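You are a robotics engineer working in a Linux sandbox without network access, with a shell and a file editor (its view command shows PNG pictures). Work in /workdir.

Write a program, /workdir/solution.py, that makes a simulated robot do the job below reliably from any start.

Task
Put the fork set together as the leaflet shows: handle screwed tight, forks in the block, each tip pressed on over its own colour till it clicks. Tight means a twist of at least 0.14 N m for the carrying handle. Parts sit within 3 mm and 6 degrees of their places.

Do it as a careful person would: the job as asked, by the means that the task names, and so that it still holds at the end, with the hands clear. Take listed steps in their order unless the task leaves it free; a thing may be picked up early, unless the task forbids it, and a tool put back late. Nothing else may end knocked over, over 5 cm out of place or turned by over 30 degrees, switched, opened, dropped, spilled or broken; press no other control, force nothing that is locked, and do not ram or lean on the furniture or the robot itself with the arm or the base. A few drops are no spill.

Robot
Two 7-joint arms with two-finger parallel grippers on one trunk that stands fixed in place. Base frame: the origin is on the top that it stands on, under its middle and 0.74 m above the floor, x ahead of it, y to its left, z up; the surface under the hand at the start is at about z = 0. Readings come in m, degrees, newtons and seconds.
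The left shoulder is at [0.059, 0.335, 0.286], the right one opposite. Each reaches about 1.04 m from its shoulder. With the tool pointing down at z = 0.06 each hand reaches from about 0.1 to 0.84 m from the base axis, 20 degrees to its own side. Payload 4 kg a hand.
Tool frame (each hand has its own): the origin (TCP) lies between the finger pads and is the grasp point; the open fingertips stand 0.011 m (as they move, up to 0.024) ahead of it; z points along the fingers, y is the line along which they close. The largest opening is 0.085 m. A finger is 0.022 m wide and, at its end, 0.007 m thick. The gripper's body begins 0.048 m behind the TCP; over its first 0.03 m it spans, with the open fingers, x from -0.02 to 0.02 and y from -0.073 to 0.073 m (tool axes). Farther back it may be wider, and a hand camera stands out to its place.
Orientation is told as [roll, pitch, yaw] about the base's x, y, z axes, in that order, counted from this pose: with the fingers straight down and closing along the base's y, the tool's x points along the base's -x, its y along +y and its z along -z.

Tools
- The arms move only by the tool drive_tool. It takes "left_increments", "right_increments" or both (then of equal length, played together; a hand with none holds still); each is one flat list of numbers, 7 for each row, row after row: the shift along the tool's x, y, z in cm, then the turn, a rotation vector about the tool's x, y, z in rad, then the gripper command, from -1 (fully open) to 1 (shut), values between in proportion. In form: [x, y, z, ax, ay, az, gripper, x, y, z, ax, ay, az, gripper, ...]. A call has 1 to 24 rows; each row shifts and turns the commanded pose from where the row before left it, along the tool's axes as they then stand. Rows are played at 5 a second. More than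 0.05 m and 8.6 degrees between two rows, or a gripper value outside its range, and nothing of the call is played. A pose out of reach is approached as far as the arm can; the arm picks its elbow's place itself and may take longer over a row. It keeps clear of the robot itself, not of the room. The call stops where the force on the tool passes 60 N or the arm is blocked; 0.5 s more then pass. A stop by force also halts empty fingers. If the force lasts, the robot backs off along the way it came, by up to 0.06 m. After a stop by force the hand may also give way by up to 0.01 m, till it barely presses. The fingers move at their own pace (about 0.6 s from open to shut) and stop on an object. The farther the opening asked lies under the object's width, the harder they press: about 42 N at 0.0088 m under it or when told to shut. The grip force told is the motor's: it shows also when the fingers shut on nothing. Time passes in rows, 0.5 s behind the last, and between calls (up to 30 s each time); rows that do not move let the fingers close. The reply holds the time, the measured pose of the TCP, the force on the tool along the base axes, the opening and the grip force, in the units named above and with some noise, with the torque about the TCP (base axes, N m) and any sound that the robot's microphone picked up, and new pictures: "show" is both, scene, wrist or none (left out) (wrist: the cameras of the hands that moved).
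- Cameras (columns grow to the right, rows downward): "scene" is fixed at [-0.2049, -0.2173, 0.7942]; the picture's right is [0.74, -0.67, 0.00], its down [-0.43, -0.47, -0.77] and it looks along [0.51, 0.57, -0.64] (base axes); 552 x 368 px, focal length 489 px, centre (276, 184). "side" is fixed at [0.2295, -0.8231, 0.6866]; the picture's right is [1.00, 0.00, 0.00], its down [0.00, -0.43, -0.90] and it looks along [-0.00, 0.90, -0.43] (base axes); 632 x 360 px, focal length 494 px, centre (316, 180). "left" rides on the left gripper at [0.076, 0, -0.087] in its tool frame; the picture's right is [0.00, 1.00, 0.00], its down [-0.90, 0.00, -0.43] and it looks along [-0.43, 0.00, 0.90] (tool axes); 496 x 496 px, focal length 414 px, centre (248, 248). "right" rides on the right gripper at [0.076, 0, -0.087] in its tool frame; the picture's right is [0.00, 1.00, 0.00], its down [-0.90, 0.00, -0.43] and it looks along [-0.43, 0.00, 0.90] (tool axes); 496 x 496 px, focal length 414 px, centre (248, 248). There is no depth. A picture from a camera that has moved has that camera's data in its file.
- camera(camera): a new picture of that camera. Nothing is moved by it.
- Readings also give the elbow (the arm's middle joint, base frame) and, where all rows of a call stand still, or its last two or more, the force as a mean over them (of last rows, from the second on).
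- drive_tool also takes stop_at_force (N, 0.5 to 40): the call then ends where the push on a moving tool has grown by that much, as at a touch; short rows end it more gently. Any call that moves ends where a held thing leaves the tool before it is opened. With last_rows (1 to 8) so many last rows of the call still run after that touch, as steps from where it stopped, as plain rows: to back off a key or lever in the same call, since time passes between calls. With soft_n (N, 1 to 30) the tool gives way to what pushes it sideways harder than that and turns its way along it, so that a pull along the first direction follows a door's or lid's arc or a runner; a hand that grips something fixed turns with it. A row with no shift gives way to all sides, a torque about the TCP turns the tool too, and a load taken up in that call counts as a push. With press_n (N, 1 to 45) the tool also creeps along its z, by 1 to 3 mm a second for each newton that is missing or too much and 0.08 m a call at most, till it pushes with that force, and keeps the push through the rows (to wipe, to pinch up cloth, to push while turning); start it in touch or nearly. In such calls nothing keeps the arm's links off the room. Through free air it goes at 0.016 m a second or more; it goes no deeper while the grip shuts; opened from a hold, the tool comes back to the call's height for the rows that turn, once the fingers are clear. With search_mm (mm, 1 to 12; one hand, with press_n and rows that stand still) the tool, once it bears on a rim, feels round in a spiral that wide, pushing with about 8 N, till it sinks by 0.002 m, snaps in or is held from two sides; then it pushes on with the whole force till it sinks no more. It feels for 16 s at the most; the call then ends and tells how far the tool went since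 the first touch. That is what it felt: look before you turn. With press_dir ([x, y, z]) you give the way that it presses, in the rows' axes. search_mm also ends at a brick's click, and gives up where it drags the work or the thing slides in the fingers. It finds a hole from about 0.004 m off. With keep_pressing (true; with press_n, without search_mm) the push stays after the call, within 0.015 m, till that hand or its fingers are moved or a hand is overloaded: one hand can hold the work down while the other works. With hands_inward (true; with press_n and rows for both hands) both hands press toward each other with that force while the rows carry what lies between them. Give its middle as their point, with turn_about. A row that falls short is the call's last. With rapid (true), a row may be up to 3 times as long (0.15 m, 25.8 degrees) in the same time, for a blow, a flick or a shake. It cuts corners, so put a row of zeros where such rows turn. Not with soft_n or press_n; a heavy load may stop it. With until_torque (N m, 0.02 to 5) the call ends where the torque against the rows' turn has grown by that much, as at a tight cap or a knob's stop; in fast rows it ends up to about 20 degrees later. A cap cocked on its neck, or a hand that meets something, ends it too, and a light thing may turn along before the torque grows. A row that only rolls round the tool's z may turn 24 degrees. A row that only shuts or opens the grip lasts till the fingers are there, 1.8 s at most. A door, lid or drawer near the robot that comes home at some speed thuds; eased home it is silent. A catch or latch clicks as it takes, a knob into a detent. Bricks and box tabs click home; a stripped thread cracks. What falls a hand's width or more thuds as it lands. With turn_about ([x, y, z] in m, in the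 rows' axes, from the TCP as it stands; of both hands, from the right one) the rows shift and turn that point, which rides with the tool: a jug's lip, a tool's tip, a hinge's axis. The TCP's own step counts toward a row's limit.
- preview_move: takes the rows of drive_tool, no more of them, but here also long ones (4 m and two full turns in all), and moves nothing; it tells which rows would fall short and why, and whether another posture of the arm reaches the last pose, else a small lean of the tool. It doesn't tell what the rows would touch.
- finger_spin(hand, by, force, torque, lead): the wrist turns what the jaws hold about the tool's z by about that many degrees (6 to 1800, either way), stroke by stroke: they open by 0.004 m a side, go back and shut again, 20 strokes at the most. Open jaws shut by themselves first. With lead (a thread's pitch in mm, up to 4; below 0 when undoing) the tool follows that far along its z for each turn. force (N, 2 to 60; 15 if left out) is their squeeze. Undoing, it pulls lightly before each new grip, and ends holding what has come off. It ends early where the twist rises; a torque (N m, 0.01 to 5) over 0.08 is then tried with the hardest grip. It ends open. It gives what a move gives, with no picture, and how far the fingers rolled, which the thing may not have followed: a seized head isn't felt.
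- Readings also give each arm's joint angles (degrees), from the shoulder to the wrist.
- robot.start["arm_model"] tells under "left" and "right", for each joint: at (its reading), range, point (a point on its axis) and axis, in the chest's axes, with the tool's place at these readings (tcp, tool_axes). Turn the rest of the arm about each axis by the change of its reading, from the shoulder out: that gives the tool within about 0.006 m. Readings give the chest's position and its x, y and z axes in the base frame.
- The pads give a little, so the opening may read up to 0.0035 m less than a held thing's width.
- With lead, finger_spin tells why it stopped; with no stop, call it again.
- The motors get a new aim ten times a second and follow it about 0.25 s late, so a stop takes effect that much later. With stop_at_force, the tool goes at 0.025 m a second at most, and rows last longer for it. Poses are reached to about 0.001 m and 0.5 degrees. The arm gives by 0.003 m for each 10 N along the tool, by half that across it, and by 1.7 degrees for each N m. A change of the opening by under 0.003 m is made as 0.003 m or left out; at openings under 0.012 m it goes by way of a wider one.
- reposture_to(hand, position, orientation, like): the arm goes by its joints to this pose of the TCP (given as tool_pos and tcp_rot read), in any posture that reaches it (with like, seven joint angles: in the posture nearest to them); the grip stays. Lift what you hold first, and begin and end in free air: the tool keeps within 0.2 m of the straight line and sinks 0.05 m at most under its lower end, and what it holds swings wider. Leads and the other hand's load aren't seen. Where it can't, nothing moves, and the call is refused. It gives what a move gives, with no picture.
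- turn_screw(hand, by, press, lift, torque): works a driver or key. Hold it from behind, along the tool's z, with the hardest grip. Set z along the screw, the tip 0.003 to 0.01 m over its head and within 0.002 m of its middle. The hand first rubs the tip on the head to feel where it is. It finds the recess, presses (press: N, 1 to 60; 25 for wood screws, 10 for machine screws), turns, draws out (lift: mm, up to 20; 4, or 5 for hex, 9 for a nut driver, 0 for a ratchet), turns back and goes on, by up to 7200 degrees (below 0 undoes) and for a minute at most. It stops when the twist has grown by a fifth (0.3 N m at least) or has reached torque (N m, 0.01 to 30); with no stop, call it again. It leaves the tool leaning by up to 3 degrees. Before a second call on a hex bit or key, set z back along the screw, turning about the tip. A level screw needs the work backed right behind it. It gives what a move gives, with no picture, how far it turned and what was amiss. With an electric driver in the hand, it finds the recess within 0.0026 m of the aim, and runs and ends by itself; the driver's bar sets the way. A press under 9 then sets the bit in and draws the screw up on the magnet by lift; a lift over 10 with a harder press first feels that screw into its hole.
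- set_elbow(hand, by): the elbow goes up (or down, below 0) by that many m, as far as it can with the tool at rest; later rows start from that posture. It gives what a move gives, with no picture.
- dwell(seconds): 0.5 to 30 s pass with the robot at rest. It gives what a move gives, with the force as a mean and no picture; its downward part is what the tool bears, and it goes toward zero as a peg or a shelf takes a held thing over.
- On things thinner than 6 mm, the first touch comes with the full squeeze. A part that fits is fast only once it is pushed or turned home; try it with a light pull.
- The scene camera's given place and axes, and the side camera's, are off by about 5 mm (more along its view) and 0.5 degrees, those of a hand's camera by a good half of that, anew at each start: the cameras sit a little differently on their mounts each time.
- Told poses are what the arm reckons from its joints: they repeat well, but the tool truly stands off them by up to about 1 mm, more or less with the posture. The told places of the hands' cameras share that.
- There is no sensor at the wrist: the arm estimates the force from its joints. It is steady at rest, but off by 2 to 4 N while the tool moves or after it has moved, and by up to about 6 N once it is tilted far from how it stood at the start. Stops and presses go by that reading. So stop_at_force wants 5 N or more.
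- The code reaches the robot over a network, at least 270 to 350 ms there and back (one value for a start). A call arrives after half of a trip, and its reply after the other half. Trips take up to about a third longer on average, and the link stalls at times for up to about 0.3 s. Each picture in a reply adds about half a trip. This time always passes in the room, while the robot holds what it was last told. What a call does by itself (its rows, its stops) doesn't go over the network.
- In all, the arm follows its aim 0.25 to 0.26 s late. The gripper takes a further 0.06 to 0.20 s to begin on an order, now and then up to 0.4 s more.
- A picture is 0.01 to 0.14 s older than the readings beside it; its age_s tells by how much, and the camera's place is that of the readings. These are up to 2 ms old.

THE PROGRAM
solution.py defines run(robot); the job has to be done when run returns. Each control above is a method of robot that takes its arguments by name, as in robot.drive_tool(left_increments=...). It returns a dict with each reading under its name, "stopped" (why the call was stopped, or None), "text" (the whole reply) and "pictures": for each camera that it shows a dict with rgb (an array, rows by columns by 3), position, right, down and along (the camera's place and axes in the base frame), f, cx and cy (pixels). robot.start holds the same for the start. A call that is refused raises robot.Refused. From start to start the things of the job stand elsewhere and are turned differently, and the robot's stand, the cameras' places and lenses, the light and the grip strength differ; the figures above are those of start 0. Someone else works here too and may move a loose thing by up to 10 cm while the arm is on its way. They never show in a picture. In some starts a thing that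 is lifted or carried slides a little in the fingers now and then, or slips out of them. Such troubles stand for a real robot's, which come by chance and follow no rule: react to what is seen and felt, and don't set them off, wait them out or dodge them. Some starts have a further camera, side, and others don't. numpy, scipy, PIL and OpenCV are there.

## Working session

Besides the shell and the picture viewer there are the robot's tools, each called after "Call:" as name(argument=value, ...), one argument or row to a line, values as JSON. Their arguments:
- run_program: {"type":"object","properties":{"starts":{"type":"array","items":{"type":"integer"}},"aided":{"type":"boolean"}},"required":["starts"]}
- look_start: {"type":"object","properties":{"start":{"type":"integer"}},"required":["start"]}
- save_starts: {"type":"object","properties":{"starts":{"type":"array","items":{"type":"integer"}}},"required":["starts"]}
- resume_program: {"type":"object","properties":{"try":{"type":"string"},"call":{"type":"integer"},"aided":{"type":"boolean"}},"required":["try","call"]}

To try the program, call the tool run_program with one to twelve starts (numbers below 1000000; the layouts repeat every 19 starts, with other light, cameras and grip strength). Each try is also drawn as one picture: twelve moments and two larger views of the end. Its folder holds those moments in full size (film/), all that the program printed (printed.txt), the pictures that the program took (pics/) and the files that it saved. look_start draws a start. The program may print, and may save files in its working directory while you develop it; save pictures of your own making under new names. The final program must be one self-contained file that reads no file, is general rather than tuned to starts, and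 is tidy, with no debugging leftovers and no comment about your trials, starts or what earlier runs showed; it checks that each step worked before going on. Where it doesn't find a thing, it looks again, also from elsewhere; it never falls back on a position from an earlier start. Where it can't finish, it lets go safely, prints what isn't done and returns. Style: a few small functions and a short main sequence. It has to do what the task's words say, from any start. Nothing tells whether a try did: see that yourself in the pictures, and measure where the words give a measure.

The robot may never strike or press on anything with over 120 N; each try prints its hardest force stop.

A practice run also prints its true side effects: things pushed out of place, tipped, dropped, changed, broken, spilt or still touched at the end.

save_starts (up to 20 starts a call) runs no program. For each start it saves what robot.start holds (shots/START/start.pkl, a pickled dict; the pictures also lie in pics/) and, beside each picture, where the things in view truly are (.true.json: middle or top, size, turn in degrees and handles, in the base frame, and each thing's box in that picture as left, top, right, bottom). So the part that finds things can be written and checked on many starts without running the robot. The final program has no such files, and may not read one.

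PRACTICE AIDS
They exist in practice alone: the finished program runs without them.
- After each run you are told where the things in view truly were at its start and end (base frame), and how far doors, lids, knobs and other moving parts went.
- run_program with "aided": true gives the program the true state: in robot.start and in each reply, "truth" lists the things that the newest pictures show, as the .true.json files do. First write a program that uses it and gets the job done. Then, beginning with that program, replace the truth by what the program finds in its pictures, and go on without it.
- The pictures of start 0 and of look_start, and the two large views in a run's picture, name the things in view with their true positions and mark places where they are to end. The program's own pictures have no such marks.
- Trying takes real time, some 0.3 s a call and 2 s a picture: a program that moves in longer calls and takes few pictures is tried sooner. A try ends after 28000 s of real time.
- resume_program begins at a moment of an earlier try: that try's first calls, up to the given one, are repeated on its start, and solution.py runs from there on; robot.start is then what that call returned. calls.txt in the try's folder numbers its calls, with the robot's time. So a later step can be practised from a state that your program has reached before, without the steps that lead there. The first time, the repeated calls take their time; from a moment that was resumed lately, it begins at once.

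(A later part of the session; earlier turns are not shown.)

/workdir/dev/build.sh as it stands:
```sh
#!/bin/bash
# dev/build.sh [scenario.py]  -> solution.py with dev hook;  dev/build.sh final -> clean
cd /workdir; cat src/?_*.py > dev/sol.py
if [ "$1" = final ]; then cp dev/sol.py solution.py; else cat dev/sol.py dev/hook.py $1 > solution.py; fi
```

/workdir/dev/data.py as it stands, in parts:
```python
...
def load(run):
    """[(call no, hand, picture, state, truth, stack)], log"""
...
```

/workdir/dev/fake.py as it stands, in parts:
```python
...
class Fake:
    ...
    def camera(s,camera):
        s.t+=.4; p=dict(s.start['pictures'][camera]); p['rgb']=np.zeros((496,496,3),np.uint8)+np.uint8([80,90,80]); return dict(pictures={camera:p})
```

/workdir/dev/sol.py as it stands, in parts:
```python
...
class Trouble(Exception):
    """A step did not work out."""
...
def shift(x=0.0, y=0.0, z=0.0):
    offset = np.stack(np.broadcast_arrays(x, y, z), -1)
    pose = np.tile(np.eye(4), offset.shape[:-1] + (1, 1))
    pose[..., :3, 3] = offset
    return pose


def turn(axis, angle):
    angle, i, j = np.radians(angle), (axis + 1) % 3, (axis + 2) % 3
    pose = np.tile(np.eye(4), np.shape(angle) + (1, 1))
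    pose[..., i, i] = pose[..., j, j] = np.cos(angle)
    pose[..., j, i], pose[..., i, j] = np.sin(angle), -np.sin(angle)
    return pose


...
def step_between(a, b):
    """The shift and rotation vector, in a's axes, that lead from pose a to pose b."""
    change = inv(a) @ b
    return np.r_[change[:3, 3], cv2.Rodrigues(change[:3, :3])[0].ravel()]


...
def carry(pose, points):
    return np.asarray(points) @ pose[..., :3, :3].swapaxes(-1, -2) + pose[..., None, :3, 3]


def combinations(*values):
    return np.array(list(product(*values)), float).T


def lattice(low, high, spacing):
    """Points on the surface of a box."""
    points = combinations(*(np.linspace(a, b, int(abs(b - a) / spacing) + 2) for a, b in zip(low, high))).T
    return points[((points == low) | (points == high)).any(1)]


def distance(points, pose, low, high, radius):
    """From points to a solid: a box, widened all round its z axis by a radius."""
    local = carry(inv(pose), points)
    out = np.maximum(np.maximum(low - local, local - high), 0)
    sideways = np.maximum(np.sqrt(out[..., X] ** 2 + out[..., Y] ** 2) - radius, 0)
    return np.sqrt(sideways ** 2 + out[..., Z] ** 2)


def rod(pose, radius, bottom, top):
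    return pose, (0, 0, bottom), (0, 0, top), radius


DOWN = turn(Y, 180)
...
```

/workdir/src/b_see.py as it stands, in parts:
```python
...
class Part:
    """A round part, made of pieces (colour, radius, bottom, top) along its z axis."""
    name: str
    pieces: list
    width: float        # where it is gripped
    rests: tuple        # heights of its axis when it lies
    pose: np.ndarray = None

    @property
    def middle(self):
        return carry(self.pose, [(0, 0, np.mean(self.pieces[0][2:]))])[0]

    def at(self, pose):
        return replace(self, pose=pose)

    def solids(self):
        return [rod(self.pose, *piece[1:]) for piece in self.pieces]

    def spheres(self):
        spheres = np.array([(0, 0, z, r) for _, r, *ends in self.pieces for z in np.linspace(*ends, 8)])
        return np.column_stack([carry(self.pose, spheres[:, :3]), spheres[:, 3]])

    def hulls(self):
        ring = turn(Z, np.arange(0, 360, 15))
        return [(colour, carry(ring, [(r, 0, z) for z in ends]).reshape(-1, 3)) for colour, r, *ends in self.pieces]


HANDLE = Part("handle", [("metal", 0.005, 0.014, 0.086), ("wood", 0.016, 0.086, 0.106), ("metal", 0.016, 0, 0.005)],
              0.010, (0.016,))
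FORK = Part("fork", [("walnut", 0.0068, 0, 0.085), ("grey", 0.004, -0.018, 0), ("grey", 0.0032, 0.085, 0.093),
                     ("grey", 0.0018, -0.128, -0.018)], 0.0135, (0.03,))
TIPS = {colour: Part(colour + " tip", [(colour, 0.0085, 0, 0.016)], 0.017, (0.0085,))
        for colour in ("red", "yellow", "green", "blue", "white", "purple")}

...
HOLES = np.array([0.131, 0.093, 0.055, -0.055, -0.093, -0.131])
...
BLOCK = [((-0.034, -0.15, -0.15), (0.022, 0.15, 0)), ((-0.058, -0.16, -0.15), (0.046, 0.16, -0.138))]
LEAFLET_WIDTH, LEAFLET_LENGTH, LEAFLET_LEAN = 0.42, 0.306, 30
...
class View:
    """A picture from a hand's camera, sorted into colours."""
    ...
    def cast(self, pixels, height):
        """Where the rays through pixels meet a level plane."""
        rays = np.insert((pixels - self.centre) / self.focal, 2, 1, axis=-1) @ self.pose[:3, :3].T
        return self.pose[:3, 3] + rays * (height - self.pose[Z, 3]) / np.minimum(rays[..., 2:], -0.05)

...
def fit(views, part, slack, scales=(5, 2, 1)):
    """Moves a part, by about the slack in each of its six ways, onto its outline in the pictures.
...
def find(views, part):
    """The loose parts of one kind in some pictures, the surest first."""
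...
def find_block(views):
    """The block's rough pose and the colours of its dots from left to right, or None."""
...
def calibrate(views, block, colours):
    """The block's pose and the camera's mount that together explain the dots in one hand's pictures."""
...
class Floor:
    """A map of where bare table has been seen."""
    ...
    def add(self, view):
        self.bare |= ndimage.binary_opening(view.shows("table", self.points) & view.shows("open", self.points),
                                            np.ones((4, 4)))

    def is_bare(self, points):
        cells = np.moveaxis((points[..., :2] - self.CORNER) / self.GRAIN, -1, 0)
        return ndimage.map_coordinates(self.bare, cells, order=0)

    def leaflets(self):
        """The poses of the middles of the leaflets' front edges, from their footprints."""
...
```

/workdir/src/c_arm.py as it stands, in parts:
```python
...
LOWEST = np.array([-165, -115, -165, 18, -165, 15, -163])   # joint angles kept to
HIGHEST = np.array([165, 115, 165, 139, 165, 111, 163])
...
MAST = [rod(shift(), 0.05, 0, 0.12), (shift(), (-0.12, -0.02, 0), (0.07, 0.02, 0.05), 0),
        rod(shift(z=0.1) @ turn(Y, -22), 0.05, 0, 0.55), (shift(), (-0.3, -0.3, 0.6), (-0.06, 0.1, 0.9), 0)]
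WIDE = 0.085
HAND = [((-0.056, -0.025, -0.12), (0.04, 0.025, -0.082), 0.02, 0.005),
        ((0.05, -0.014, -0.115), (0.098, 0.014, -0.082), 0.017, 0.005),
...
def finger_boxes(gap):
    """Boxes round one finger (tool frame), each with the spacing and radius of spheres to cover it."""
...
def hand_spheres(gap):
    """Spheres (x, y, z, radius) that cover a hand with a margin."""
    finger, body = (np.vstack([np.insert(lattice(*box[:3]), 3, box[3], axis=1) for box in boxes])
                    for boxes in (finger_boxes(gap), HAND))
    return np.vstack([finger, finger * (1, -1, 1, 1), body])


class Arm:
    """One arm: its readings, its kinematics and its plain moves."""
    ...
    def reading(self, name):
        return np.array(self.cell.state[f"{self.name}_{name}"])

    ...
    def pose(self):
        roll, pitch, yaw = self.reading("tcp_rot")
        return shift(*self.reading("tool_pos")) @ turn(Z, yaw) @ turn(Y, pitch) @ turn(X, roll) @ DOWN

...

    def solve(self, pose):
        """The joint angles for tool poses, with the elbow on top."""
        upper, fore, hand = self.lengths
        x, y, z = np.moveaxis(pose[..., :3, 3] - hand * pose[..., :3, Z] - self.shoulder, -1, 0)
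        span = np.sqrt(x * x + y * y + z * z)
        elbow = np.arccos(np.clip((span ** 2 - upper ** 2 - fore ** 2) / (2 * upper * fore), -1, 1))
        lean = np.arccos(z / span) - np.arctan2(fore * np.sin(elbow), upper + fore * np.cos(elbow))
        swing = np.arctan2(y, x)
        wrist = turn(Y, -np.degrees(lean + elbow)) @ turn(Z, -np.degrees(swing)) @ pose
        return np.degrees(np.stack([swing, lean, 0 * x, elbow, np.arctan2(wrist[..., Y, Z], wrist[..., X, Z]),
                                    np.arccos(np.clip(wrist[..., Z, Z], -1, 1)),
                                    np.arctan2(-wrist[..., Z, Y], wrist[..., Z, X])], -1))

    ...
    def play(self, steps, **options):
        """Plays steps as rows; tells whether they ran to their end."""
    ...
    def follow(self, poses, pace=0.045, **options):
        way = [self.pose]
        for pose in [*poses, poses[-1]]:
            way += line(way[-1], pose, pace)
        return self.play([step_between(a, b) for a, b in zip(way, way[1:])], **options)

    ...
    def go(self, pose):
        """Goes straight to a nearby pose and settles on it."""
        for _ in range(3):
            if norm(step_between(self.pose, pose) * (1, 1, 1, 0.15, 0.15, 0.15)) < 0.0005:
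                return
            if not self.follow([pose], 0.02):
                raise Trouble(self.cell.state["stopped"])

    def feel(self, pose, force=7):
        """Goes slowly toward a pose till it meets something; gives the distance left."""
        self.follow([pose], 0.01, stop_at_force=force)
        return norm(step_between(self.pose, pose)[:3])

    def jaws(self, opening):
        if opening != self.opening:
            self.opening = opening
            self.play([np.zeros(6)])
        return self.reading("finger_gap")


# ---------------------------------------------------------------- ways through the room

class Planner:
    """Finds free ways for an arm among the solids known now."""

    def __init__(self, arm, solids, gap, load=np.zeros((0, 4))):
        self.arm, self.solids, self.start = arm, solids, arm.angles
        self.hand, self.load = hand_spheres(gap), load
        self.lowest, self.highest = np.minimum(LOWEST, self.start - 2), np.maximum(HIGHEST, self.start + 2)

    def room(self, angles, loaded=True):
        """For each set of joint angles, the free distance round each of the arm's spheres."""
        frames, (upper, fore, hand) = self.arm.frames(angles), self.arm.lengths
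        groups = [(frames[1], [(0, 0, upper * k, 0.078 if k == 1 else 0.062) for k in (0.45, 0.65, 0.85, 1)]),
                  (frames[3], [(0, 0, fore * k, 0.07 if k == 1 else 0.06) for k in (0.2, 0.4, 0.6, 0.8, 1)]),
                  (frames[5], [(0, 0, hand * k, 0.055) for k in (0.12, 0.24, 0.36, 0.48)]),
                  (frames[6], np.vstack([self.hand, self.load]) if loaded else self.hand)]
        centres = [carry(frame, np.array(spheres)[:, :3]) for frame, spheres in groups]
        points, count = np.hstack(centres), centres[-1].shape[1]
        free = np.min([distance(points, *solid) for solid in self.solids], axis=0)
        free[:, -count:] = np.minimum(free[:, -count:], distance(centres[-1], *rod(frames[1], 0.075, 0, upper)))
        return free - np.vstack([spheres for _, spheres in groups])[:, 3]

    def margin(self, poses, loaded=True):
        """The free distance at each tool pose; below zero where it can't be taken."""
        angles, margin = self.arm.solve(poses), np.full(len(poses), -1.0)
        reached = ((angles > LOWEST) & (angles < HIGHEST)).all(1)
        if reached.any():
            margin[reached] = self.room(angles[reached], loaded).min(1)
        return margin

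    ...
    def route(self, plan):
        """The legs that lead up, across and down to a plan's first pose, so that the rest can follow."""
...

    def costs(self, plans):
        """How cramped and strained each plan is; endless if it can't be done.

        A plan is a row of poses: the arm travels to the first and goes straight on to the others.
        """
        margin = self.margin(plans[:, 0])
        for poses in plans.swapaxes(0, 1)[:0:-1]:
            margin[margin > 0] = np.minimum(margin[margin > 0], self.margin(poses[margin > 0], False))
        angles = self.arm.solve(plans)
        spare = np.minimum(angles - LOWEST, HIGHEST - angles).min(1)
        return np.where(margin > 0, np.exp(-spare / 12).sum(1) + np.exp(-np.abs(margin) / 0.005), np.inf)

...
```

```bash
cd /workdir; cat > src/d_cell.py <<'E'


# ---------------------------------------------------------------- the robot in its room

class Cell:
    """The link to the robot, and what is known of the room."""

    def __init__(self, robot):
        self.robot, self.state, self.heard = robot, robot.start, ""
        self.arms = [Arm(self, "left"), Arm(self, "right")]
        joints = [arm.frames(arm.angles)[:, :2, 3] for arm in self.arms]
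        self.edges = np.max(joints, axis=(0, 1)) + (0.2, 0.1)   # walls may stand beyond these x and y
        self.fixtures = [(shift(), (-2, -2, 0), (2, 2, 0.27), 0)]   # kept out of until the table is surveyed
        self.floor, self.loose, self.fitted = Floor(), [], []
        self.block = self.colours = None

    def call(self, control, **arguments):
        self.state = getattr(self.robot, control)(**arguments)
        self.heard += str(self.state.get("heard") or "")
        return self.state

    def other(self, arm):
        return self.arms[arm is self.arms[0]]

    def planner(self, arm, held=None, without=None, alone=False):
        solids = [(shift(), (-2, -2, -1), (2, 2, 0), 0), (shift(x=self.edges[X]), (0, -2, 0), (1, 2, 2), 0),
                  (shift(y=self.edges[Y]), (-2, 0, 0), (2, 1, 2), 0), *MAST, *self.fixtures]
        solids += [rod(shift(*a.shoulder), *size) for a in self.arms for size in ((0.047, -1, 0), (0.07, -0.06, 0.06))]
        solids += [solid for part in self.loose + self.fitted if part is not without for solid in part.solids()]
        return Planner(arm, solids if alone else solids + self.other(arm).solids(), held)

    def travel(self, arm, plans, costs=0.0, **options):
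        """Takes an arm to the first pose of the best of some plans; gives that plan."""
        arm.parked = False
        for _ in range(3):
            plan, legs = self.planner(arm, **options).choose(plans, costs)
            if arm.run(*legs):
                return plan
            if options.get("held") and not arm.holds(options["held"]):
                raise Trouble(f"the {options['held'].name} slipped out of the hand")
        raise Trouble(f"the {arm.name} arm did not arrive")

    def park(self, arm):
        """Takes an arm up and out to its own side, as far as there is room."""
        if not arm.parked:
            swing, yaw = combinations(np.arange(45, -46, -15), (0, -45, 45, -90, 90))
            outward = shift(*arm.shoulder) @ turn(Z, swing * np.sign(arm.shoulder[Y]))
            poses = outward @ shift(0.31, 0, 0.11) @ turn(Z, 180 + yaw) @ DOWN
            self.travel(arm, poses[:, None], -swing / 30)
            arm.parked = True

    def snap(self, arm):
        arm.play([np.zeros(6)])
        view = View(self.robot.camera(camera=arm.name)["pictures"][arm.name], arm)
        table = view.cast(np.argwhere(view.depth("table") > 7)[::20, ::-1], 0)[:, :2]
        if len(table) > 500:
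            self.edges = np.maximum(self.edges, np.percentile(table, 99, axis=0))
        if arm.block is not None:
            self.floor.add(view)
        return view

    def look(self, arm, point, span, tilt=0, unlike=()):
        """Takes a picture of a point from about so far and so much aslant, and unlike some other pictures."""
        self.park(self.other(arm))
        side, slant, spin, far = combinations(range(0, 360, 45), (0, 15, 30, 45), range(0, 360, 30), (1, 1.3))
        cameras = shift(*point) @ turn(Z, side) @ turn(Y, 180 + slant) @ turn(Z, spin) @ shift(z=-span * far)
        tools = cameras @ turn(X, -12 + 7 * arm.opening / WIDE) @ inv(arm.mount)
        sight = np.linspace(point, cameras[:, :3, 3], 20, axis=1)[2:]
        hidden = np.min([distance(sight, *solid) for solid in self.fixtures], axis=(0, 2)) < 0.01
        costs = np.abs(slant - tilt) / 30 + 3 * far + 5 * hidden
        for view in unlike:
            costs += 2 * np.exp(-norm(tools[:, :3, :3] - view.tool[:3, :3], axis=(1, 2)) ** 2)
        self.travel(arm, tools[:, None], costs)
        return self.snap(arm)

    def notice(self, views):
        """Brings the list of loose parts up to date with some pictures; gives the parts seen."""
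        seen = find(views, FORK)
        for kind in (HANDLE, *TIPS.values()):
            if not any(part.name == kind.name for part in self.fitted):
                seen += find(views, kind)[:1]
        for new in seen:
            self.loose = [old for old in self.loose
                          if old.name != new.name or new.name == FORK.name and norm(old.middle - new.middle) > 0.015]
        self.loose += seen
        return seen
E
cat > src/e_job.py <<'E'


# ---------------------------------------------------------------- finding things

def scan(cell, tilt=0):
    """Pictures of the whole work space from high up."""
    views = []
    for x, y in ((0.22, 0.32), (0.43, 0.32), (0.43, 0.59), (0.22, 0.59),
                 (0.22, 0.05), (0.43, 0.05), (0.43, -0.22), (0.22, -0.22)):
        if y < cell.edges[Y] + 0.05:
            try:
                views.append(cell.look(cell.arms[y < 0], (x, y, 0), 0.46, tilt))
            except Trouble as trouble:
                print(f"No picture of x = {x}, y = {y}: {trouble}")
    return views


def measure_block(cell, arm, views=()):
    """Finds the block precisely, and with it how the hand's camera sits on its mount."""
    close = []
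    for tilt in (0, 30, 30):
        close.append(cell.look(arm, cell.block[:3, 3], 0.31, tilt, unlike=close))
    arm.block, arm.mount = calibrate(close + [view for view in views if view.arm is arm], cell.block, cell.colours)
    return close


def survey(cell):
    views = []
    for tilt in (0, 15, 30):
        views += scan(cell, tilt)
        if find_block(views):
            break
    else:
        raise Trouble("the block is not in sight")
    cell.block, cell.colours = find_block(views)
    for arm in cell.arms[::-1] if cell.block[Y, 3] < 0.1 else cell.arms[:1]:
        views += measure_block(cell, arm, views)
        cell.block = arm.block
    for view in views:
        cell.floor.add(view)
    cell.fixtures = [(cell.block, *box, 0) for box in BLOCK]
    for foot, side in product(cell.floor.leaflets(), (0, 1)):
        ridge = foot @ turn(Y, LEAFLET_LEAN) @ shift(z=LEAFLET_LENGTH) @ turn(Y, -side * LEAFLET_LEAN)
        cell.fixtures.append((ridge, (0, -LEAFLET_WIDTH / 2, -LEAFLET_LENGTH), (0.05, LEAFLET_WIDTH / 2, 0), 0))
    cell.notice(views)


def locate(cell, kind):
    """A loose part of a kind: the uppermost, or else the farthest to the right."""
    for tilt in (0, 30, None):
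        parts = [part for part in cell.loose if part.name == kind.name]
        if parts:
            return min(parts, key=lambda part: part.middle[Y] - (part.middle[Z] > kind.rests[0] + 0.007))
        if tilt is not None:
            cell.notice(scan(cell, tilt))
    raise Trouble(f"no loose {kind.name} is in sight")


def look_closer(cell, arm, part):
    """A close picture of a part and the part as it lies there; it is sought nearby if it has been moved."""
    for span, tilt in ((0.28, 0), (0.42, 15), (0.28, 15)):
        view = cell.look(arm, part.middle, span, tilt)
        known = [old for old in cell.loose if old.name == part.name and old is not part]
        seen = [new for new in cell.notice([view]) if new.name == part.name
                and all(norm(new.middle - old.middle) > 0.015 for old in known)]
        cell.loose = [old for old in cell.loose if old is not part]
        if seen:
            was, part = part, min(seen, key=lambda new: norm(new.middle - part.middle))
            if span < 0.3 and norm(part.middle - was.middle) < 0.05:
                return view, part
    raise Trouble(f"the {part.name} is no longer where it was")


def settle(views, part):
    """The precise pose of a loose part, set level or upright on what it rests on."""
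    part, share = fit(views, part, (0.004, 0.004, 0.004, 0.1, 0.1, 0))
    axis, middle = part.pose[:3, Z], part.middle
    if len(part.pieces) == 1:
        part, share = fit(views, part.at(shift(*middle[:2])), (0.003, 0.003, 0, 0, 0, 0), (2, 1))
    elif abs(axis[Z]) < 0.07 and abs(middle[Z] - part.rests[0]) < 0.004:
        level = shift(*middle[:2], part.rests[0]) @ turn(Z, np.degrees(np.arctan2(axis[Y], axis[X]))) @ turn(Y, 90)
        level = level @ shift(z=-np.mean(part.pieces[0][2:]))
        part, share = fit(views, part.at(level), (0, 0.003, 0.003, 0.05, 0, 0), (2, 1))
    if share < 0.5:
        raise Trouble(f"the {part.name} is not seen well")
    return part


# ---------------------------------------------------------------- taking and placing

SPINS = turn(Z, np.arange(0, 360, 10))


def grips(kind):
    """Tool poses in a part's frame and how much less each is liked, the best first."""
    heights, leans, depths = kind.grips
    height, lean, side, depth = combinations(heights, leans, (1, -1), depths)
    costs = np.abs(height - heights[0]) * 60 + np.abs(lean - leans[0]) / 60 + (depth - depths[0]) * 60
    poses = shift(z=height) @ turn(Y, lean * side) @ DOWN @ shift(z=-depth)
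    return [(costs[k], poses[k]) for k in np.argsort(costs) if lean[k] or side[k] > 0]


def taking(grasps):
    return np.stack([grasps @ shift(z=-0.06), grasps, shift(z=0.02) @ grasps @ shift(z=-0.02)], 1)


def placing(seats, kind):
    return np.stack([shift(z=kind.lead + 0.014) @ seats, seats, seats @ shift(z=-0.05)], 1)


def clutter(cell, part, grasps):
    """How much the fingertips would come down on something other than bare table."""
    tips = carry(grasps, lattice(*finger_boxes(part.width + SPARE)[0][:2], 0.004) * np.array([[[1, 1, 1]], [[1, -1, 1]]])[:, None])
    covered = ~cell.floor.is_bare(tips)
    return sum(weight * (covered & (tips[..., Z] < height)).any((0, 2)) for height, weight in ((0.012, 1), (0.032, 0.5)))


def options(cell, arm, part, place):
    """The grasps with which an arm can both take a part and set it in its place, and their costs."""
    planner, found, best = cell.planner(arm, without=part, alone=True), [], np.inf
    planner.hand = hand_spheres(part.width + SPARE)
    for cost, grip in grips(part):
        if cost > best:
            break
        grasps = part.pose @ SPINS @ grip
        grasps = grasps[grasps[:, Z, Z] < -0.4]
        grasps = grasps[np.isfinite(planner.costs(taking(grasps)))]
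        if len(grasps):
            first, second = np.sort(planner.costs(placing(place @ SPINS @ grip, part)))[:2]
            costs = cost + min(second, first + 1) + clutter(cell, part, grasps) + np.abs(grasps[:, Z, Y])
            found += zip(costs, grasps)
            best = min(best, np.min(costs + planner.costs(taking(grasps))))
    return best, [(cost, grasp) for cost, grasp in found if np.isfinite(cost)]


def fetch(cell, kind, place):
    """Picks up a part that is to go to a place in the block's frame; gives the arm and the part in its hand."""
    part = locate(cell, kind)
    arm = min(cell.arms, key=lambda arm: options(cell, arm, part, cell.block @ place)[0]
              + 0.3 * arm.parked + 0.5 * (arm.block is None))
    if arm.block is None:
        measure_block(cell, arm)
    view, part = look_closer(cell, arm, part)
    _, found = options(cell, arm, part, arm.block @ place)
    if not found:
        raise Trouble(f"the {part.name} can't be gripped where it lies")
    costs, grasps = map(np.array, zip(*found))
    arm.opening = part.width + SPARE
    grip = inv(part.pose) @ cell.travel(arm, taking(grasps), costs, without=part)[1]
    seen = settle([view, cell.snap(arm)], part)
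    grasp = min(seen.pose @ SPINS @ grip, key=lambda pose: norm(pose - arm.pose))
    if norm(step_between(grasp, part.pose @ grip)[:3]) > 0.012:
        raise Trouble(f"the {part.name} has moved")
    arm.go(grasp @ shift(z=-0.03))
    arm.feel(grasp, 9)
    held = seen.at(inv(arm.pose) @ seen.pose)
    arm.jaws(0)
    arm.go(taking(grasp[None])[0, 2])
    if not arm.holds(held):
        raise Trouble(f"the {part.name} is not in the hand")
    cell.loose.remove(part)
    return arm, between_pads(held)


def between_pads(held):
    """A held part as the shut jaws set it: with its axis in their middle plane."""
    x, _, z = held.pose[:3, 3]
    return held.at(shift(x, 0, z) @ turn(Y, np.degrees(np.arctan2(held.pose[X, Z], held.pose[Z, Z]))))


def set_down(cell, arm, held, place):
    """Lowers a held part into its place, lets go and draws the hand back."""
    cell.snap(arm)
    above, seat, away = cell.travel(arm, placing(arm.block @ place @ SPINS @ inv(held.pose), held), held=held)
    cell.snap(arm)
    arm.go(above)
    arm.feel(shift(z=-0.004) @ seat)
    height = arm.pose[Z, 3] - seat[Z, 3]
    print("   height", round(height * 1e3, 1), arm.reading("wrist_force"))
    arm.jaws(held.width + SPARE)
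    arm.follow([away], 0.02)
    cell.fitted.append(held.at(cell.block @ place))


def over(cell, arm, part, clear, reach):
    """Takes a hand straight over a fitted part, from where it can come down till the TCP is at a height on it."""
    plans = arm.block @ inv(cell.block) @ part.pose @ SPINS[:, None] @ shift(z=[clear, reach]) @ DOWN
    return cell.travel(arm, plans, np.abs(arm.solve(plans[:, 0])[:, 6]) / 400)


def fit_handle(cell):
    arm, held = fetch(cell, HANDLE, shift())
    set_down(cell, arm, held, shift())
    arm.jaws(0.055)
    above, on = over(cell, arm, cell.fitted[-1], 0.16, 0.117)
    cell.snap(arm)
    arm.go(on)
    for _ in range(4):
        reply = cell.call("finger_spin", hand=arm.name, by=720, lead=1, torque=0.2)
        print("   spin", reply["t"], reply["fingers rolled"], reply["strokes"], reply["stopped"])
        if reply["stopped"]:
            break
    arm.play([np.zeros(6)])
    arm.follow([shift(z=0.05) @ arm.pose])


def fit_fork(cell, hole):
    arm, held = fetch(cell, FORK, shift(y=HOLES[hole]))
    set_down(cell, arm, held, shift(y=HOLES[hole]))


def fit_tip(cell, hole):
    place = shift(0, HOLES[hole], 0.085)
    arm, held = fetch(cell, TIPS[cell.colours[hole]], place)
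    cell.heard = ""
    set_down(cell, arm, held, place)
    above, on = over(cell, arm, cell.fitted[-1], 0.062, 0.046)
    arm.jaws(0)
    arm.go(on)
    for force in (35, 45):
        if "snap" not in cell.heard:
            arm.play([np.zeros(6)] * 8, press_n=force)
            print("   press", force, arm.pose[Z, 3], cell.heard)
    arm.go(above)


def run(robot):
    cell = Cell(robot)
    survey(cell)
    fit_handle(cell)
    for hole in (2, 1, 0, 3, 4, 5):
        fit_fork(cell, hole)
    for hole in range(6):
        fit_tip(cell, hole)
    cell.look(cell.arms[0], cell.block[:3, 3] + (0, 0, 0.07), 0.33, 45)
    for arm in cell.arms:
        cell.park(arm)
E
python - <<'E'
s=open('/workdir/src/b_see.py').read()
s=s.replace('''    rests: tuple        # heights of its axis when it lies
''','''    grips: tuple        # heights on its axis, leans of the tool from it and depths in the jaws, the best first
    rests: tuple        # heights of its axis when it lies
    lead: float         # how far it sinks into its place
''')
s=s.replace("              0.010, (0.016,))","              0.010, ((0.05,), (80, 70, 90, 100), (0.013, 0.016, 0.019)), (0.016,), 0.012)")
s=s.replace("-0.018)], 0.0135, (0.03,))","-0.018)],\n            0.0135, ((0.05, 0.035, 0.02), (70, 60, 80, 90, 100), (0.01, 0.014, 0.019)), (0.03,), 0.128)")
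s=s.replace("0.016)], 0.017, (0.0085,))","0.016)],\n                     0.017, ((0.009, 0.012), range(0, 91, 15), (0.018, 0.021)), (0.0085,), 0.008)")
open('/workdir/src/b_see.py','w').write(s)
s=open('/workdir/src/c_arm.py').read()
s=s.replace('''    def __init__(self, arm, solids, gap, load=np.zeros((0, 4))):
        self.arm, self.solids, self.start = arm, solids, arm.angles
        self.hand, self.load = hand_spheres(gap), load
''','''    def __init__(self, arm, solids, held):
        self.arm, self.solids, self.start = arm, solids, arm.angles
        self.hand = hand_spheres(held.width + SPARE if held else arm.opening)
        self.load = held.spheres() if held else np.zeros((0, 4))
''')
s=s.replace("WIDE = 0.085\n","WIDE, SPARE = 0.085, 0.014   # the jaws' widest opening; by how much they open round a part\n")
a=s.index('        centres = [carry(frame'); b=s.index('    def margin(self')
s=s[:a]+'''        limbs = np.hstack([carry(frame, np.array(spheres)[:, :3]) for frame, spheres in groups])
        spheres = np.vstack([self.hand, self.load]) if loaded else self.hand
        points = carry(frames[6], spheres[:, :3])
        limb_room = np.array([distance(limbs, *solid) for solid in self.solids])
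        hand_room = distance(points, *rod(frames[1], 0.075, 0, upper))
        extent = norm(spheres[:, :3] - (0, 0, -0.22 * hand), axis=1).max() + 0.03
        for solid, near in zip(self.solids, limb_room[..., -1] < extent):
            if near.any():
                hand_room[near] = np.minimum(hand_room[near], distance(points[near], *solid))
        radii = np.vstack([*(spheres for _, spheres in groups), spheres])[:, 3]
        return np.hstack([limb_room.min(0), hand_room]) - radii

'''+s[b:]
s=s.replace('''                  (frames[5], [(0, 0, hand * k, 0.055) for k in (0.12, 0.24, 0.36, 0.48)]),
                  (frames[6], np.vstack([self.hand, self.load]) if loaded else self.hand)]''','''                  (frames[5], [(0, 0, hand * k, 0.053) for k in (0.12, 0.24, 0.36, 0.48)]),
                  (frames[5], [(0, 0, hand * 0.62, 0.044), (0, 0, hand * 0.78, 0.024)])]''')
a=s.index('    def costs(self')
s=s[:a]+'''    def strain(self, plans):
        """How near each plan comes to the joints' ends.

        A plan is a row of poses: the arm travels to the first and goes straight on to the others.
        """
        angles = self.arm.solve(plans)
        spare = np.minimum(angles - LOWEST, HIGHEST - angles).min(1)
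        return np.where(spare.min(1) > 0, np.exp(-spare / 12).sum(1), np.inf)

    def costs(self, plans):
        """How strained and cramped each plan is; endless if it can't be done."""
        strain = self.strain(plans)
        margin = np.isfinite(strain) * 0.03
        for k in reversed(range(plans.shape[1])):
            margin[margin > 0] = np.minimum(margin[margin > 0], self.margin(plans[margin > 0, k], k == 0))
        return np.where(margin > 0, strain + 0.5 * np.exp(-np.abs(margin) / 0.005), np.inf)

    def choose(self, plans, costs):
        """The cheapest plan that can be done, and the route to it."""
        costs = costs + norm(self.arm.solve(plans[:, 0]) - self.start, axis=1) / 300
        order = np.argsort(costs + self.strain(plans))
        for batch in np.array_split(order, len(order) // 100 + 1):
            totals = costs[batch] + self.costs(plans[batch])
            for plan in plans[batch[np.argsort(totals)[:min(np.isfinite(totals).sum(), 15)]]]:
                legs = self.route(plan)
                if legs:
                    return plan, legs
        raise Trouble(f"the {self.arm.name} arm has no free way")
'''
s=s.replace('''    def solve(self, pose):''','''    def solids(self):
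        frames = self.frames(self.angles)
        limbs = [rod(frame, 0.07, -0.06, length) for frame, length in zip(frames[1::2], self.lengths)]
        return [*limbs, (frames[6], (-0.056, -0.075, -0.17), (0.1, 0.075, 0.025), 0)]

    def solve(self, pose):''')
s=s.replace('''        if opening != self.opening:
            self.opening = opening
            self.play([np.zeros(6)])
        return self.reading("finger_gap")
''','''        self.opening = opening
        self.play([np.zeros(6)])

    def holds(self, part):
        return self.opening == 0 and abs(self.reading("finger_gap") - part.width) < 0.003
''')
open('/workdir/src/c_arm.py','w').write(s)
E
cat > dev/layouts.py <<'E'
# true layouts for the offline planner test
import json,glob,pickle,numpy as np
def layout(n):
    th={}
    for f in glob.glob(f'/workdir/shots/{n}/pics/*.true.json'):
        for t in json.load(open(f))['things']: th[(t['name'],tuple(t['centre']))]=t
    T=list(th.values()); get=lambda name:[t for t in T if t['name']==name]
    b=np.array(get('fork block')[0]['centre'][:2]) if get('fork block') else np.array(get('small shallot')[0]['centre'][:2])+(-.021,.343) if get('small shallot') else np.array([.3,.235])
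    known=json.load(open('/workdir/dev/leaflets.json'))
    l=[*get('leaflet')[0]['centre'][:2],get('leaflet')[0]['yaw']] if get('leaflet') else known.get(str(n),[b[0]+.215,b[1]+.26,-90])
    return dict(block=b,leaflet=l,forks=get('dipping fork'),handle=get('carrying handle')[0],tips={t['name'].split()[0]:t['centre'] for t in T if 'fork tip' in t['name']})
E
echo '{"2":[0.566,0.546,-93],"7":[0.592,0.564,-91]}' > dev/leaflets.json
cat > dev/plan_test.py <<'E'
import sys,time,traceback; sys.path[:0]=['/workdir/dev']
import sol as S, fake, numpy as np
from layouts import layout
from sol import shift,turn,Y,Z
np.set_printoptions(precision=0,suppress=True,linewidth=200)
def setup(n,flip=0):
    L=layout(n); r=fake.Fake(n); c=S.Cell(r); b=L['block']
    c.block=shift(b[0]+.006,b[1],.15); c.colours=list(S.TIPS); c.edges=b+(.335,.505); c.floor.bare[:]=True
    for a in c.arms: a.block=c.block
    feet=[shift(*l[:2])@turn(Z,l[2]+90)@shift(-.0965) for l in (L['leaflet'],[b[0]+.235,b[1]-.655,-90])]
    c.fixtures=[(c.block,*box,0) for box in S.BLOCK]
    for foot in feet:
      for side in (0,1):
        ridge = foot @ turn(Y, 30) @ shift(z=.306) @ turn(Y, -side * 30); c.fixtures.append((ridge,(0,-.21,-.306),(.05,.21,0),0))
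    c.loose=[S.FORK.at(shift(*t['centre'])@turn(Z,t['yaw']+90)@turn(Y,90)@shift(z=.0175)) for t in L['forks']]
    t=L['handle']; c.loose.append(S.HANDLE.at(shift(*t['centre'])@turn(Z,t['yaw']+flip)@turn(Y,90)@shift(z=-.055)))
    c.loose+=[S.TIPS[k].at(shift(*p[:2])) for k,p in L['tips'].items()]
    return r,c
S.Cell.snap=lambda s,a:None
S.look_closer=lambda c,a,p:(c.look(a,p.middle,.28),p)
S.settle=lambda v,p:p
S.Arm.holds=lambda s,p:True
def test(n,flip):
    r,c=setup(n,flip); t0=time.time(); out=[]
    for a in c.arms: c.park(a)
    jobs=[(S.HANDLE,shift())]+[(S.FORK,shift(y=S.HOLES[h])) for h in (2,1,0,3,4,5)]+[(S.TIPS[c.colours[h]],shift(0,S.HOLES[h],.085)) for h in range(6)]
    for kind,place in jobs:
        part=S.locate(c,kind); stage='take'
        try:
            arm,held=S.fetch(c,kind,place); lean=np.degrees(np.arctan2(held.pose[0,2],-held.pose[2,2])); roll=np.degrees(np.arcsin(arm.pose[2,1])); stage='set'
            S.set_down(c,arm,held,place); az=np.degrees(np.arctan2(arm.pose[1,2],arm.pose[0,2])); stage='over'
            if kind is not S.FORK: arm.opening=.055 if kind is S.HANDLE else 0; S.over(c,arm,c.fitted[-1],*((.16,.117) if kind is S.HANDLE else (.062,.046)))
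            out.append(f'{kind.name[0]}:{arm.name[0].upper()}{lean:.0f}'+(f'/{roll:.0f}@{az:.0f}' if 'tip' not in kind.name else ''))
        except S.Trouble as e:
            out.append(f'{kind.name[0]}:FAIL({stage} {str(e)[-12:]})'); c.loose=[p for p in c.loose if p is not part]; c.fitted.append(kind.at(c.block@place))
    print(n,' '.join(out),f'| t={r.t:.0f} rep={r.rep} lim={r.worst:.0f} cpu={time.time()-t0:.0f}',flush=True)
S.print=lambda *a:None
if __name__=='__main__':
    for a in sys.argv[1:]: test(int(a)%19,180*(int(a)//19))
E
dev/build.sh; export OMP_NUM_THREADS=1; (python dev/plan_test.py 0 2 4 6 8 10 12 14 16 18 > /tmp/a.txt & python dev/plan_test.py 1 3 5 7 9 11 13 15 17 > /tmp/b.txt; wait); sort -n /tmp/a.txt /tmp/b.txt
```

```text
Traceback (most recent call last):
  File "/workdir/dev/plan_test.py", line 39, in <module>
    for a in sys.argv[1:]: test(int(a)%19,180*(int(a)//19))
                           ~~~~^^^^^^^^^^^^^^^^^^^^^^^^^^^^
  File "/workdir/dev/plan_test.py", line 30, in test
    arm,held=S.fetch(c,kind,place); lean=np.degrees(np.arctan2(held.pose[0,2],-held.pose[2,2])); roll=np.degrees(np.arcsin(arm.pose[2,1])); stage='set'
             ~~~~~~~^^^^^^^^^^^^^^
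  File "/workdir/dev/sol.py", line 868, in fetch
    view, part = look_closer(cell, arm, part)
                 ~~~~~~~~~~~^^^^^^^^^^^^^^^^^
  File "/workdir/dev/plan_test.py", line 20, in <lambda>
    S.look_closer=lambda c,a,p:(c.look(a,p.middle,.28),p)
                                ~~~~~~^^^^^^^^^^^^^^^^
  File "/workdir/dev/sol.py", line 709, in look
    costs = np.abs(slant - tilt) / 30 + 3 * far + 5 * hidden
            ~~~~~~~~~~~~~~~~~~~~~~~~~~~~~~~~~~~~^~~~~~~~~~~~
ValueError: operands could not be broadcast together with shapes (768,) (766,) 
Traceback (most recent call last):
  File "/workdir/dev/plan_test.py", line 39, in <module>
    for a in sys.argv[1:]: test(int(a)%19,180*(int(a)//19))
                           ~~~~^^^^^^^^^^^^^^^^^^^^^^^^^^^^
  File "/workdir/dev/plan_test.py", line 30, in test
    arm,held=S.fetch(c,kind,place); lean=np.degrees(np.arctan2(held.pose[0,2],-held.pose[2,2])); roll=np.degrees(np.arcsin(arm.pose[2,1])); stage='set'
             ~~~~~~~^^^^^^^^^^^^^^
  File "/workdir/dev/sol.py", line 868, in fetch
    view, part = look_closer(cell, arm, part)
                 ~~~~~~~~~~~^^^^^^^^^^^^^^^^^
  File "/workdir/dev/plan_test.py", line 20, in <lambda>
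    S.look_closer=lambda c,a,p:(c.look(a,p.middle,.28),p)
                                ~~~~~~^^^^^^^^^^^^^^^^
  File "/workdir/dev/sol.py", line 709, in look
    costs = np.abs(slant - tilt) / 30 + 3 * far + 5 * hidden
            ~~~~~~~~~~~~~~~~~~~~~~~~~~~~~~~~~~~~^~~~~~~~~~~~
ValueError: operands could not be broadcast together with shapes (768,) (766,) 
```

```bash
cd /workdir; sed -i 's/20, axis=1)\[2:\]/20, axis=1)[:, 2:]/' src/d_cell.py; cat > dev/pt.sh <<'E'
cd /workdir; dev/build.sh; export OMP_NUM_THREADS=1; echo $@ | tr ' ' '\n' | xargs -P2 -n1 python dev/plan_test.py 2>&1 | sort -ns | head -45
E
bash dev/pt.sh $(seq 0 18)
```

```text
0 h:FAIL(over  no free way) f:L-70/-10@-70 f:L-70/-10@-70 f:L-70/-0@-60 f:L-70/-0@40 f:FAIL(take  no free way) f:FAIL(take  no free way) r:L-0 y:FAIL(over  no free way) g:FAIL(over  no free way) b:L-30 w:R15 p:R0 | t=379 rep=10 lim=6 cpu=41
Traceback (most recent call last):
  File "/workdir/dev/plan_test.py", line 39, in <module>
    for a in sys.argv[1:]: test(int(a)%19,180*(int(a)//19))
                           ~~~~^^^^^^^^^^^^^^^^^^^^^^^^^^^^
  File "/workdir/dev/plan_test.py", line 25, in test
    for a in c.arms: c.park(a)
                     ~~~~~~^^^
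  File "/workdir/dev/sol.py", line 688, in park
    self.travel(arm, poses[:, None], -swing / 30)
    ~~~~~~~~~~~^^^^^^^^^^^^^^^^^^^^^^^^^^^^^^^^^^
  File "/workdir/dev/sol.py", line 675, in travel
    plan, legs = self.planner(arm, **options).choose(plans, costs)
                 ~~~~~~~~~~~~~~~~~~~~~~~~~~~~~~~~~~~^^^^^^^^^^^^^^
  File "/workdir/dev/sol.py", line 639, in choose
    raise Trouble(f"the {self.arm.name} arm has no free way")
sol.Trouble: the left arm has no free way
1 h:FAIL(over  no free way) f:L-70/-10@-60 f:L-70/-10@-70 f:L-70/-10@-60 f:FAIL(set  no free way) f:L-70/0@30 f:FAIL(take  no free way) r:FAIL(take  no free way) y:FAIL(take  no free way) g:FAIL(take  no free way) b:FAIL(take  no free way) w:FAIL(take  no free way) p:FAIL(take  no free way) | t=201 rep=5 lim=7 cpu=37
2 h:FAIL(over  no free way) f:L-70/-10@-80 f:L-70/-10@-60 f:L60/0@-60 f:FAIL(set  no free way) f:FAIL(set  no free way) f:FAIL(set  no free way) r:L0 y:L0 g:L0 b:R30 w:FAIL(take here it lies) p:R0 | t=347 rep=7 lim=6 cpu=32
3 h:L70/0@-120 f:L-70/10@-100 f:L-70/10@10 f:L-70/20@10 f:FAIL(set  no free way) f:L70/-0@-10 f:L80/-10@-10 r:R0 y:R0 g:R-15 b:R0 w:L15 p:L15 | t=461 rep=16 lim=9 cpu=33
4 h:R80/-10@120 f:FAIL(set  no free way) f:FAIL(set  no free way) f:FAIL(set  no free way) f:FAIL(set  no free way) f:FAIL(set  no free way) f:L70/-10@-10 r:L0 y:L0 g:L-0 b:R-15 w:R0 p:R0 | t=342 rep=9 lim=6 cpu=30
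5 h:L70/0@-120 f:L-70/20@-0 f:FAIL(set  no free way) f:L-70/30@10 f:FAIL(set  no free way) f:L80/-0@-10 f:L80/-20@-0 r:L0 y:L-15 g:L0 b:L-15 w:L15 p:L-15 | t=411 rep=11 lim=8 cpu=34
6 h:L70/0@20 f:R-80/0@-20 f:R-70/-0@-10 f:FAIL(set  no free way) f:R-70/10@100 f:R-70/20@90 f:R-70/20@90 r:R-0 y:R-0 g:R-15 b:L0 w:L0 p:L30 | t=412 rep=7 lim=6 cpu=34
7 h:FAIL(over  no free way) f:L-70/-0@-60 f:L-70/0@-60 f:L-70/-0@-50 f:L-70/-0@50 f:FAIL(take  no free way) f:FAIL(take  no free way) r:L0 y:L-15 g:L0 b:FAIL(over  no free way) w:FAIL(over  no free way) p:R15 | t=348 rep=8 lim=9 cpu=33
8 h:FAIL(over  no free way) f:L-80/-20@-50 f:L70/0@-70 f:L70/0@-60 f:L70/-0@70 f:L-70/-0@50 f:L-70/-0@30 r:L-30 y:L-45 g:L-30 b:L0 w:FAIL(over  no free way) p:R-15 | t=477 rep=13 lim=6 cpu=30
10 h:FAIL(set  no free way) f:FAIL(set  no free way) f:FAIL(set  no free way) f:L60/-0@-0 f:FAIL(set  no free way) f:L70/-0@-10 f:L60/-0@-10 r:L0 y:L0 g:L0 b:L0 w:L15 p:L15 | t=360 rep=10 lim=7 cpu=33
11 h:R90/-10@130 f:FAIL(set  no free way) f:L-70/-10@-70 f:L-70/-10@-50 f:L-70/40@60 f:FAIL(set  no free way) f:FAIL(set  no free way) r:FAIL(over  no free way) y:L-15 g:L-15 b:R15 w:R0 p:R0 | t=398 rep=13 lim=6 cpu=28
12 h:L70/0@-120 f:L-70/10@-110 f:L70/-0@10 f:L60/-0@-0 f:FAIL(set  no free way) f:L70/-10@-10 f:L60/-40@-10 r:L15 y:L0 g:L-15 b:L0 w:L-15 p:L15 | t=414 rep=9 lim=7 cpu=32
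13 h:L-80/-0@-120 f:FAIL(set  no free way) f:L70/-0@10 f:L60/-0@-0 f:FAIL(set  no free way) f:L70/-0@-10 f:L60/-0@-10 r:L0 y:L0 g:L0 b:L-0 w:L15 p:L15 | t=376 rep=6 lim=8 cpu=31
14 h:R80/-0@130 f:L-70/-10@-70 f:L-80/-10@-60 f:L-70/-10@-50 f:FAIL(set  no free way) f:FAIL(set  no free way) f:FAIL(set  no free way) r:FAIL(over  no free way) y:FAIL(over  no free way) g:FAIL(over  no free way) b:R15 w:R15 p:R0 | t=373 rep=9 lim=7 cpu=26
15 h:FAIL(over  no free way) f:FAIL(set  no free way) f:L-70/0@-60 f:L-70/0@-50 f:L-70/0@60 f:FAIL(take  no free way) f:FAIL(take  no free way) r:L-15 y:L-30 g:L-30 b:FAIL(over  no free way) w:FAIL(over  no free way) p:R30 | t=359 rep=10 lim=6 cpu=31
16 h:L-80/-0@-120 f:FAIL(set  no free way) f:FAIL(set  no free way) f:FAIL(set  no free way) f:FAIL(set  no free way) f:FAIL(set  no free way) f:R-90/50@100 r:R0 y:R15 g:L-15 b:R0 w:R-15 p:L-15 | t=380 rep=7 lim=7 cpu=32
17 h:L-90/0@10 f:FAIL(set  no free way) f:L70/-0@10 f:L60/-0@-0 f:FAIL(set  no free way) f:L70/-10@-10 f:L60/-40@-10 r:L0 y:L0 g:L-0 b:L0 w:R0 p:R0 | t=402 rep=10 lim=7 cpu=34
18 h:R-80/0@120 f:L-70/-10@-70 f:FAIL(set  no free way) f:FAIL(set  no free way) f:L-70/40@50 f:FAIL(set  no free way) f:L-70/40@40 r:L-15 y:FAIL(over  no free way) g:FAIL(over  no free way) b:R0 w:R0 p:R30 | t=408 rep=11 lim=5 cpu=30
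```

```bash
cd /workdir; cat > dev/why.py <<'E'
import sys; sys.path[:0]=['/workdir/dev']
import plan_test as P, numpy as np, collections
S=P.S; why=collections.Counter()
def is_free(self, way, margin=0.0, loaded=True):
    f=sys._getframe(1); who=f.f_code.co_name if f.f_code.co_name!='passes' else 'p%d'%f.f_back.f_lineno
    bad=(way < self.lowest)|(way > self.highest)
    if bad.any(): j=bad[bad.any(1)][0].argmax(); why[who,'q%d%s'%(j+1,'-' if (way[:,j]<self.lowest[j]).any() else '+')]+=1; return False
    if old_free(self,way,margin,loaded): return True
    room = self.room(np.vstack([way, (way[1:] + way[:-1]) / 2]), loaded)
    d=room-(np.minimum(margin, room[0]) - 0.001); k=int(d.min(0).argmin())
    why[who,'limb%d'%k if k<15 else 'hand' if k<15+len(self.hand) else 'load']+=1
    return False
old_free=S.Planner.is_free; S.Planner.is_free=is_free
old=S.Planner.choose
def choose(s,p,c):
    why.clear()
    try: return old(s,p,c)
    except S.Trouble:
        ok=np.isfinite(s.costs(p)); print('  ',sys._getframe(2).f_code.co_name,s.arm.name,s.start,'static',ok.sum(),'reach',np.isfinite(s.strain(p)).sum(),s.arm.solve(p[ok.argmax(),0]),why.most_common(4)); raise
S.Planner.choose=choose
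for a in sys.argv[1:]: P.test(int(a)%19,180*(int(a)//19))
E
python dev/why.py 0 10 9 2>&1 | cut -c1-260 | head -24; grep -n "self.passes" dev/sol.py
```

```text
   over right [14. 64. 35. 81. 62. 59. 48.] static 0 reach 0 [  65.   64.    0.    0.   -0.  116. -115.] []
   look left [-49.  47. -51. 129.  56. 108.  -7.] static 302 reach 491 [  36.   43.    0.   63.    9.   87. -146.] [(('p604', 'q6+'), 246), (('crossings', 'limb13'), 107), (('crossings', 'limb14'), 27), (('crossings', 'hand'), 21)]
   look left [-49.  47. -51. 129.  56. 108.  -7.] static 239 reach 475 [  35.   39.    0.   71.   15.   77. -119.] [(('p604', 'q6+'), 300), (('crossings', 'limb13'), 60), (('crossings', 'limb12'), 6), (('crossings', 'hand'), 5)]
   over right [ 65.  43. -10.  51.  25.  62. -38.] static 0 reach 0 [  68.   67.    0.    0.   -0.  113. -112.] []
   over right [ 71.  52. -20.  28.  18.  87.  -9.] static 0 reach 0 [  67.   66.    0.    0.   -0.  114. -113.] []
0 h:FAIL(over  no free way) f:L-70/-10@-70 f:L-70/-10@-70 f:L-70/-0@-60 f:L-70/-0@40 f:FAIL(take  no free way) f:FAIL(take  no free way) r:L-0 y:FAIL(over  no free way) g:FAIL(over  no free way) b:L-30 w:R15 p:R0 | t=379 rep=10 lim=6 cpu=49
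   set_down left [-79.  61.  19.  51. -18.  70.  14.] static 2 reach 6 [ -86.   56.    0.  104.   84.   92. -160.] [(('crossings', 'load'), 6), (('crossings', 'limb8'), 2), (('p593', 'limb3'), 2)]
   set_down left [-15.  42.  -0.  96. -16.  60.  -2.] static 5 reach 8 [-12.  41.   0.  78. -58. 103. 128.] [(('crossings', 'load'), 14), (('p593', 'limb3'), 5), (('crossings', 'hand'), 5), (('p607', 'hand'), 1)]
   set_down left [-33.  44.  25.  95. -22.  66.   4.] static 5 reach 9 [ -8.  40.   0.  80. -56. 105. 130.] [(('crossings', 'load'), 16), (('p604', 'q6+'), 5), (('crossings', 'hand'), 3), (('p593', 'limb3'), 1)]
   set_down left [-8. 40. -0. 98. -2. 61. -4.] static 3 reach 11 [ -83.   25.    0.  108.   86.   64. -129.] [(('crossings', 'load'), 11), (('crossings', 'limb13'), 2), (('crossings', 'hand'), 1), (('p593', 'load'), 1)]
10 h:FAIL(set  no free way) f:FAIL(set  no free way) f:FAIL(set  no free way) f:L60/-0@-0 f:FAIL(set  no free way) f:L70/-0@-10 f:L60/-0@-10 r:L0 y:L0 g:L0 b:L0 w:L15 p:L15 | t=360 rep=10 lim=7 cpu=34
   park left [ 127.  -45.  -73.   89.  -44.  102. -132.] static 15 reach 35 [ 0. -1.  0. 91.  0. 90.  0.] [(('crossings', 'limb3'), 70), (('crossings', 'hand'), 5)]
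Traceback (most recent call last):
  File "/workdir/dev/why.py", line 21, in <module>
    for a in sys.argv[1:]: P.test(int(a)%19,180*(int(a)//19))
                           ~~~~~~^^^^^^^^^^^^^^^^^^^^^^^^^^^^
  File "/workdir/dev/plan_test.py", line 25, in test
    for a in c.arms: c.park(a)
                     ~~~~~~^^^
  File "/workdir/dev/sol.py", line 688, in park
    self.travel(arm, poses[:, None], -swing / 30)
    ~~~~~~~~~~~^^^^^^^^^^^^^^^^^^^^^^^^^^^^^^^^^^
  File "/workdir/dev/sol.py", line 675, in travel
    plan, legs = self.planner(arm, **options).choose(plans, costs)
593:        drifted = self.passes(angles, poses, 0.011)
604:            risen = self.passes(self.start, rise)
607:                    angles = self.passes(angles, line(a, b, 0.025), loaded=k == 0)
```

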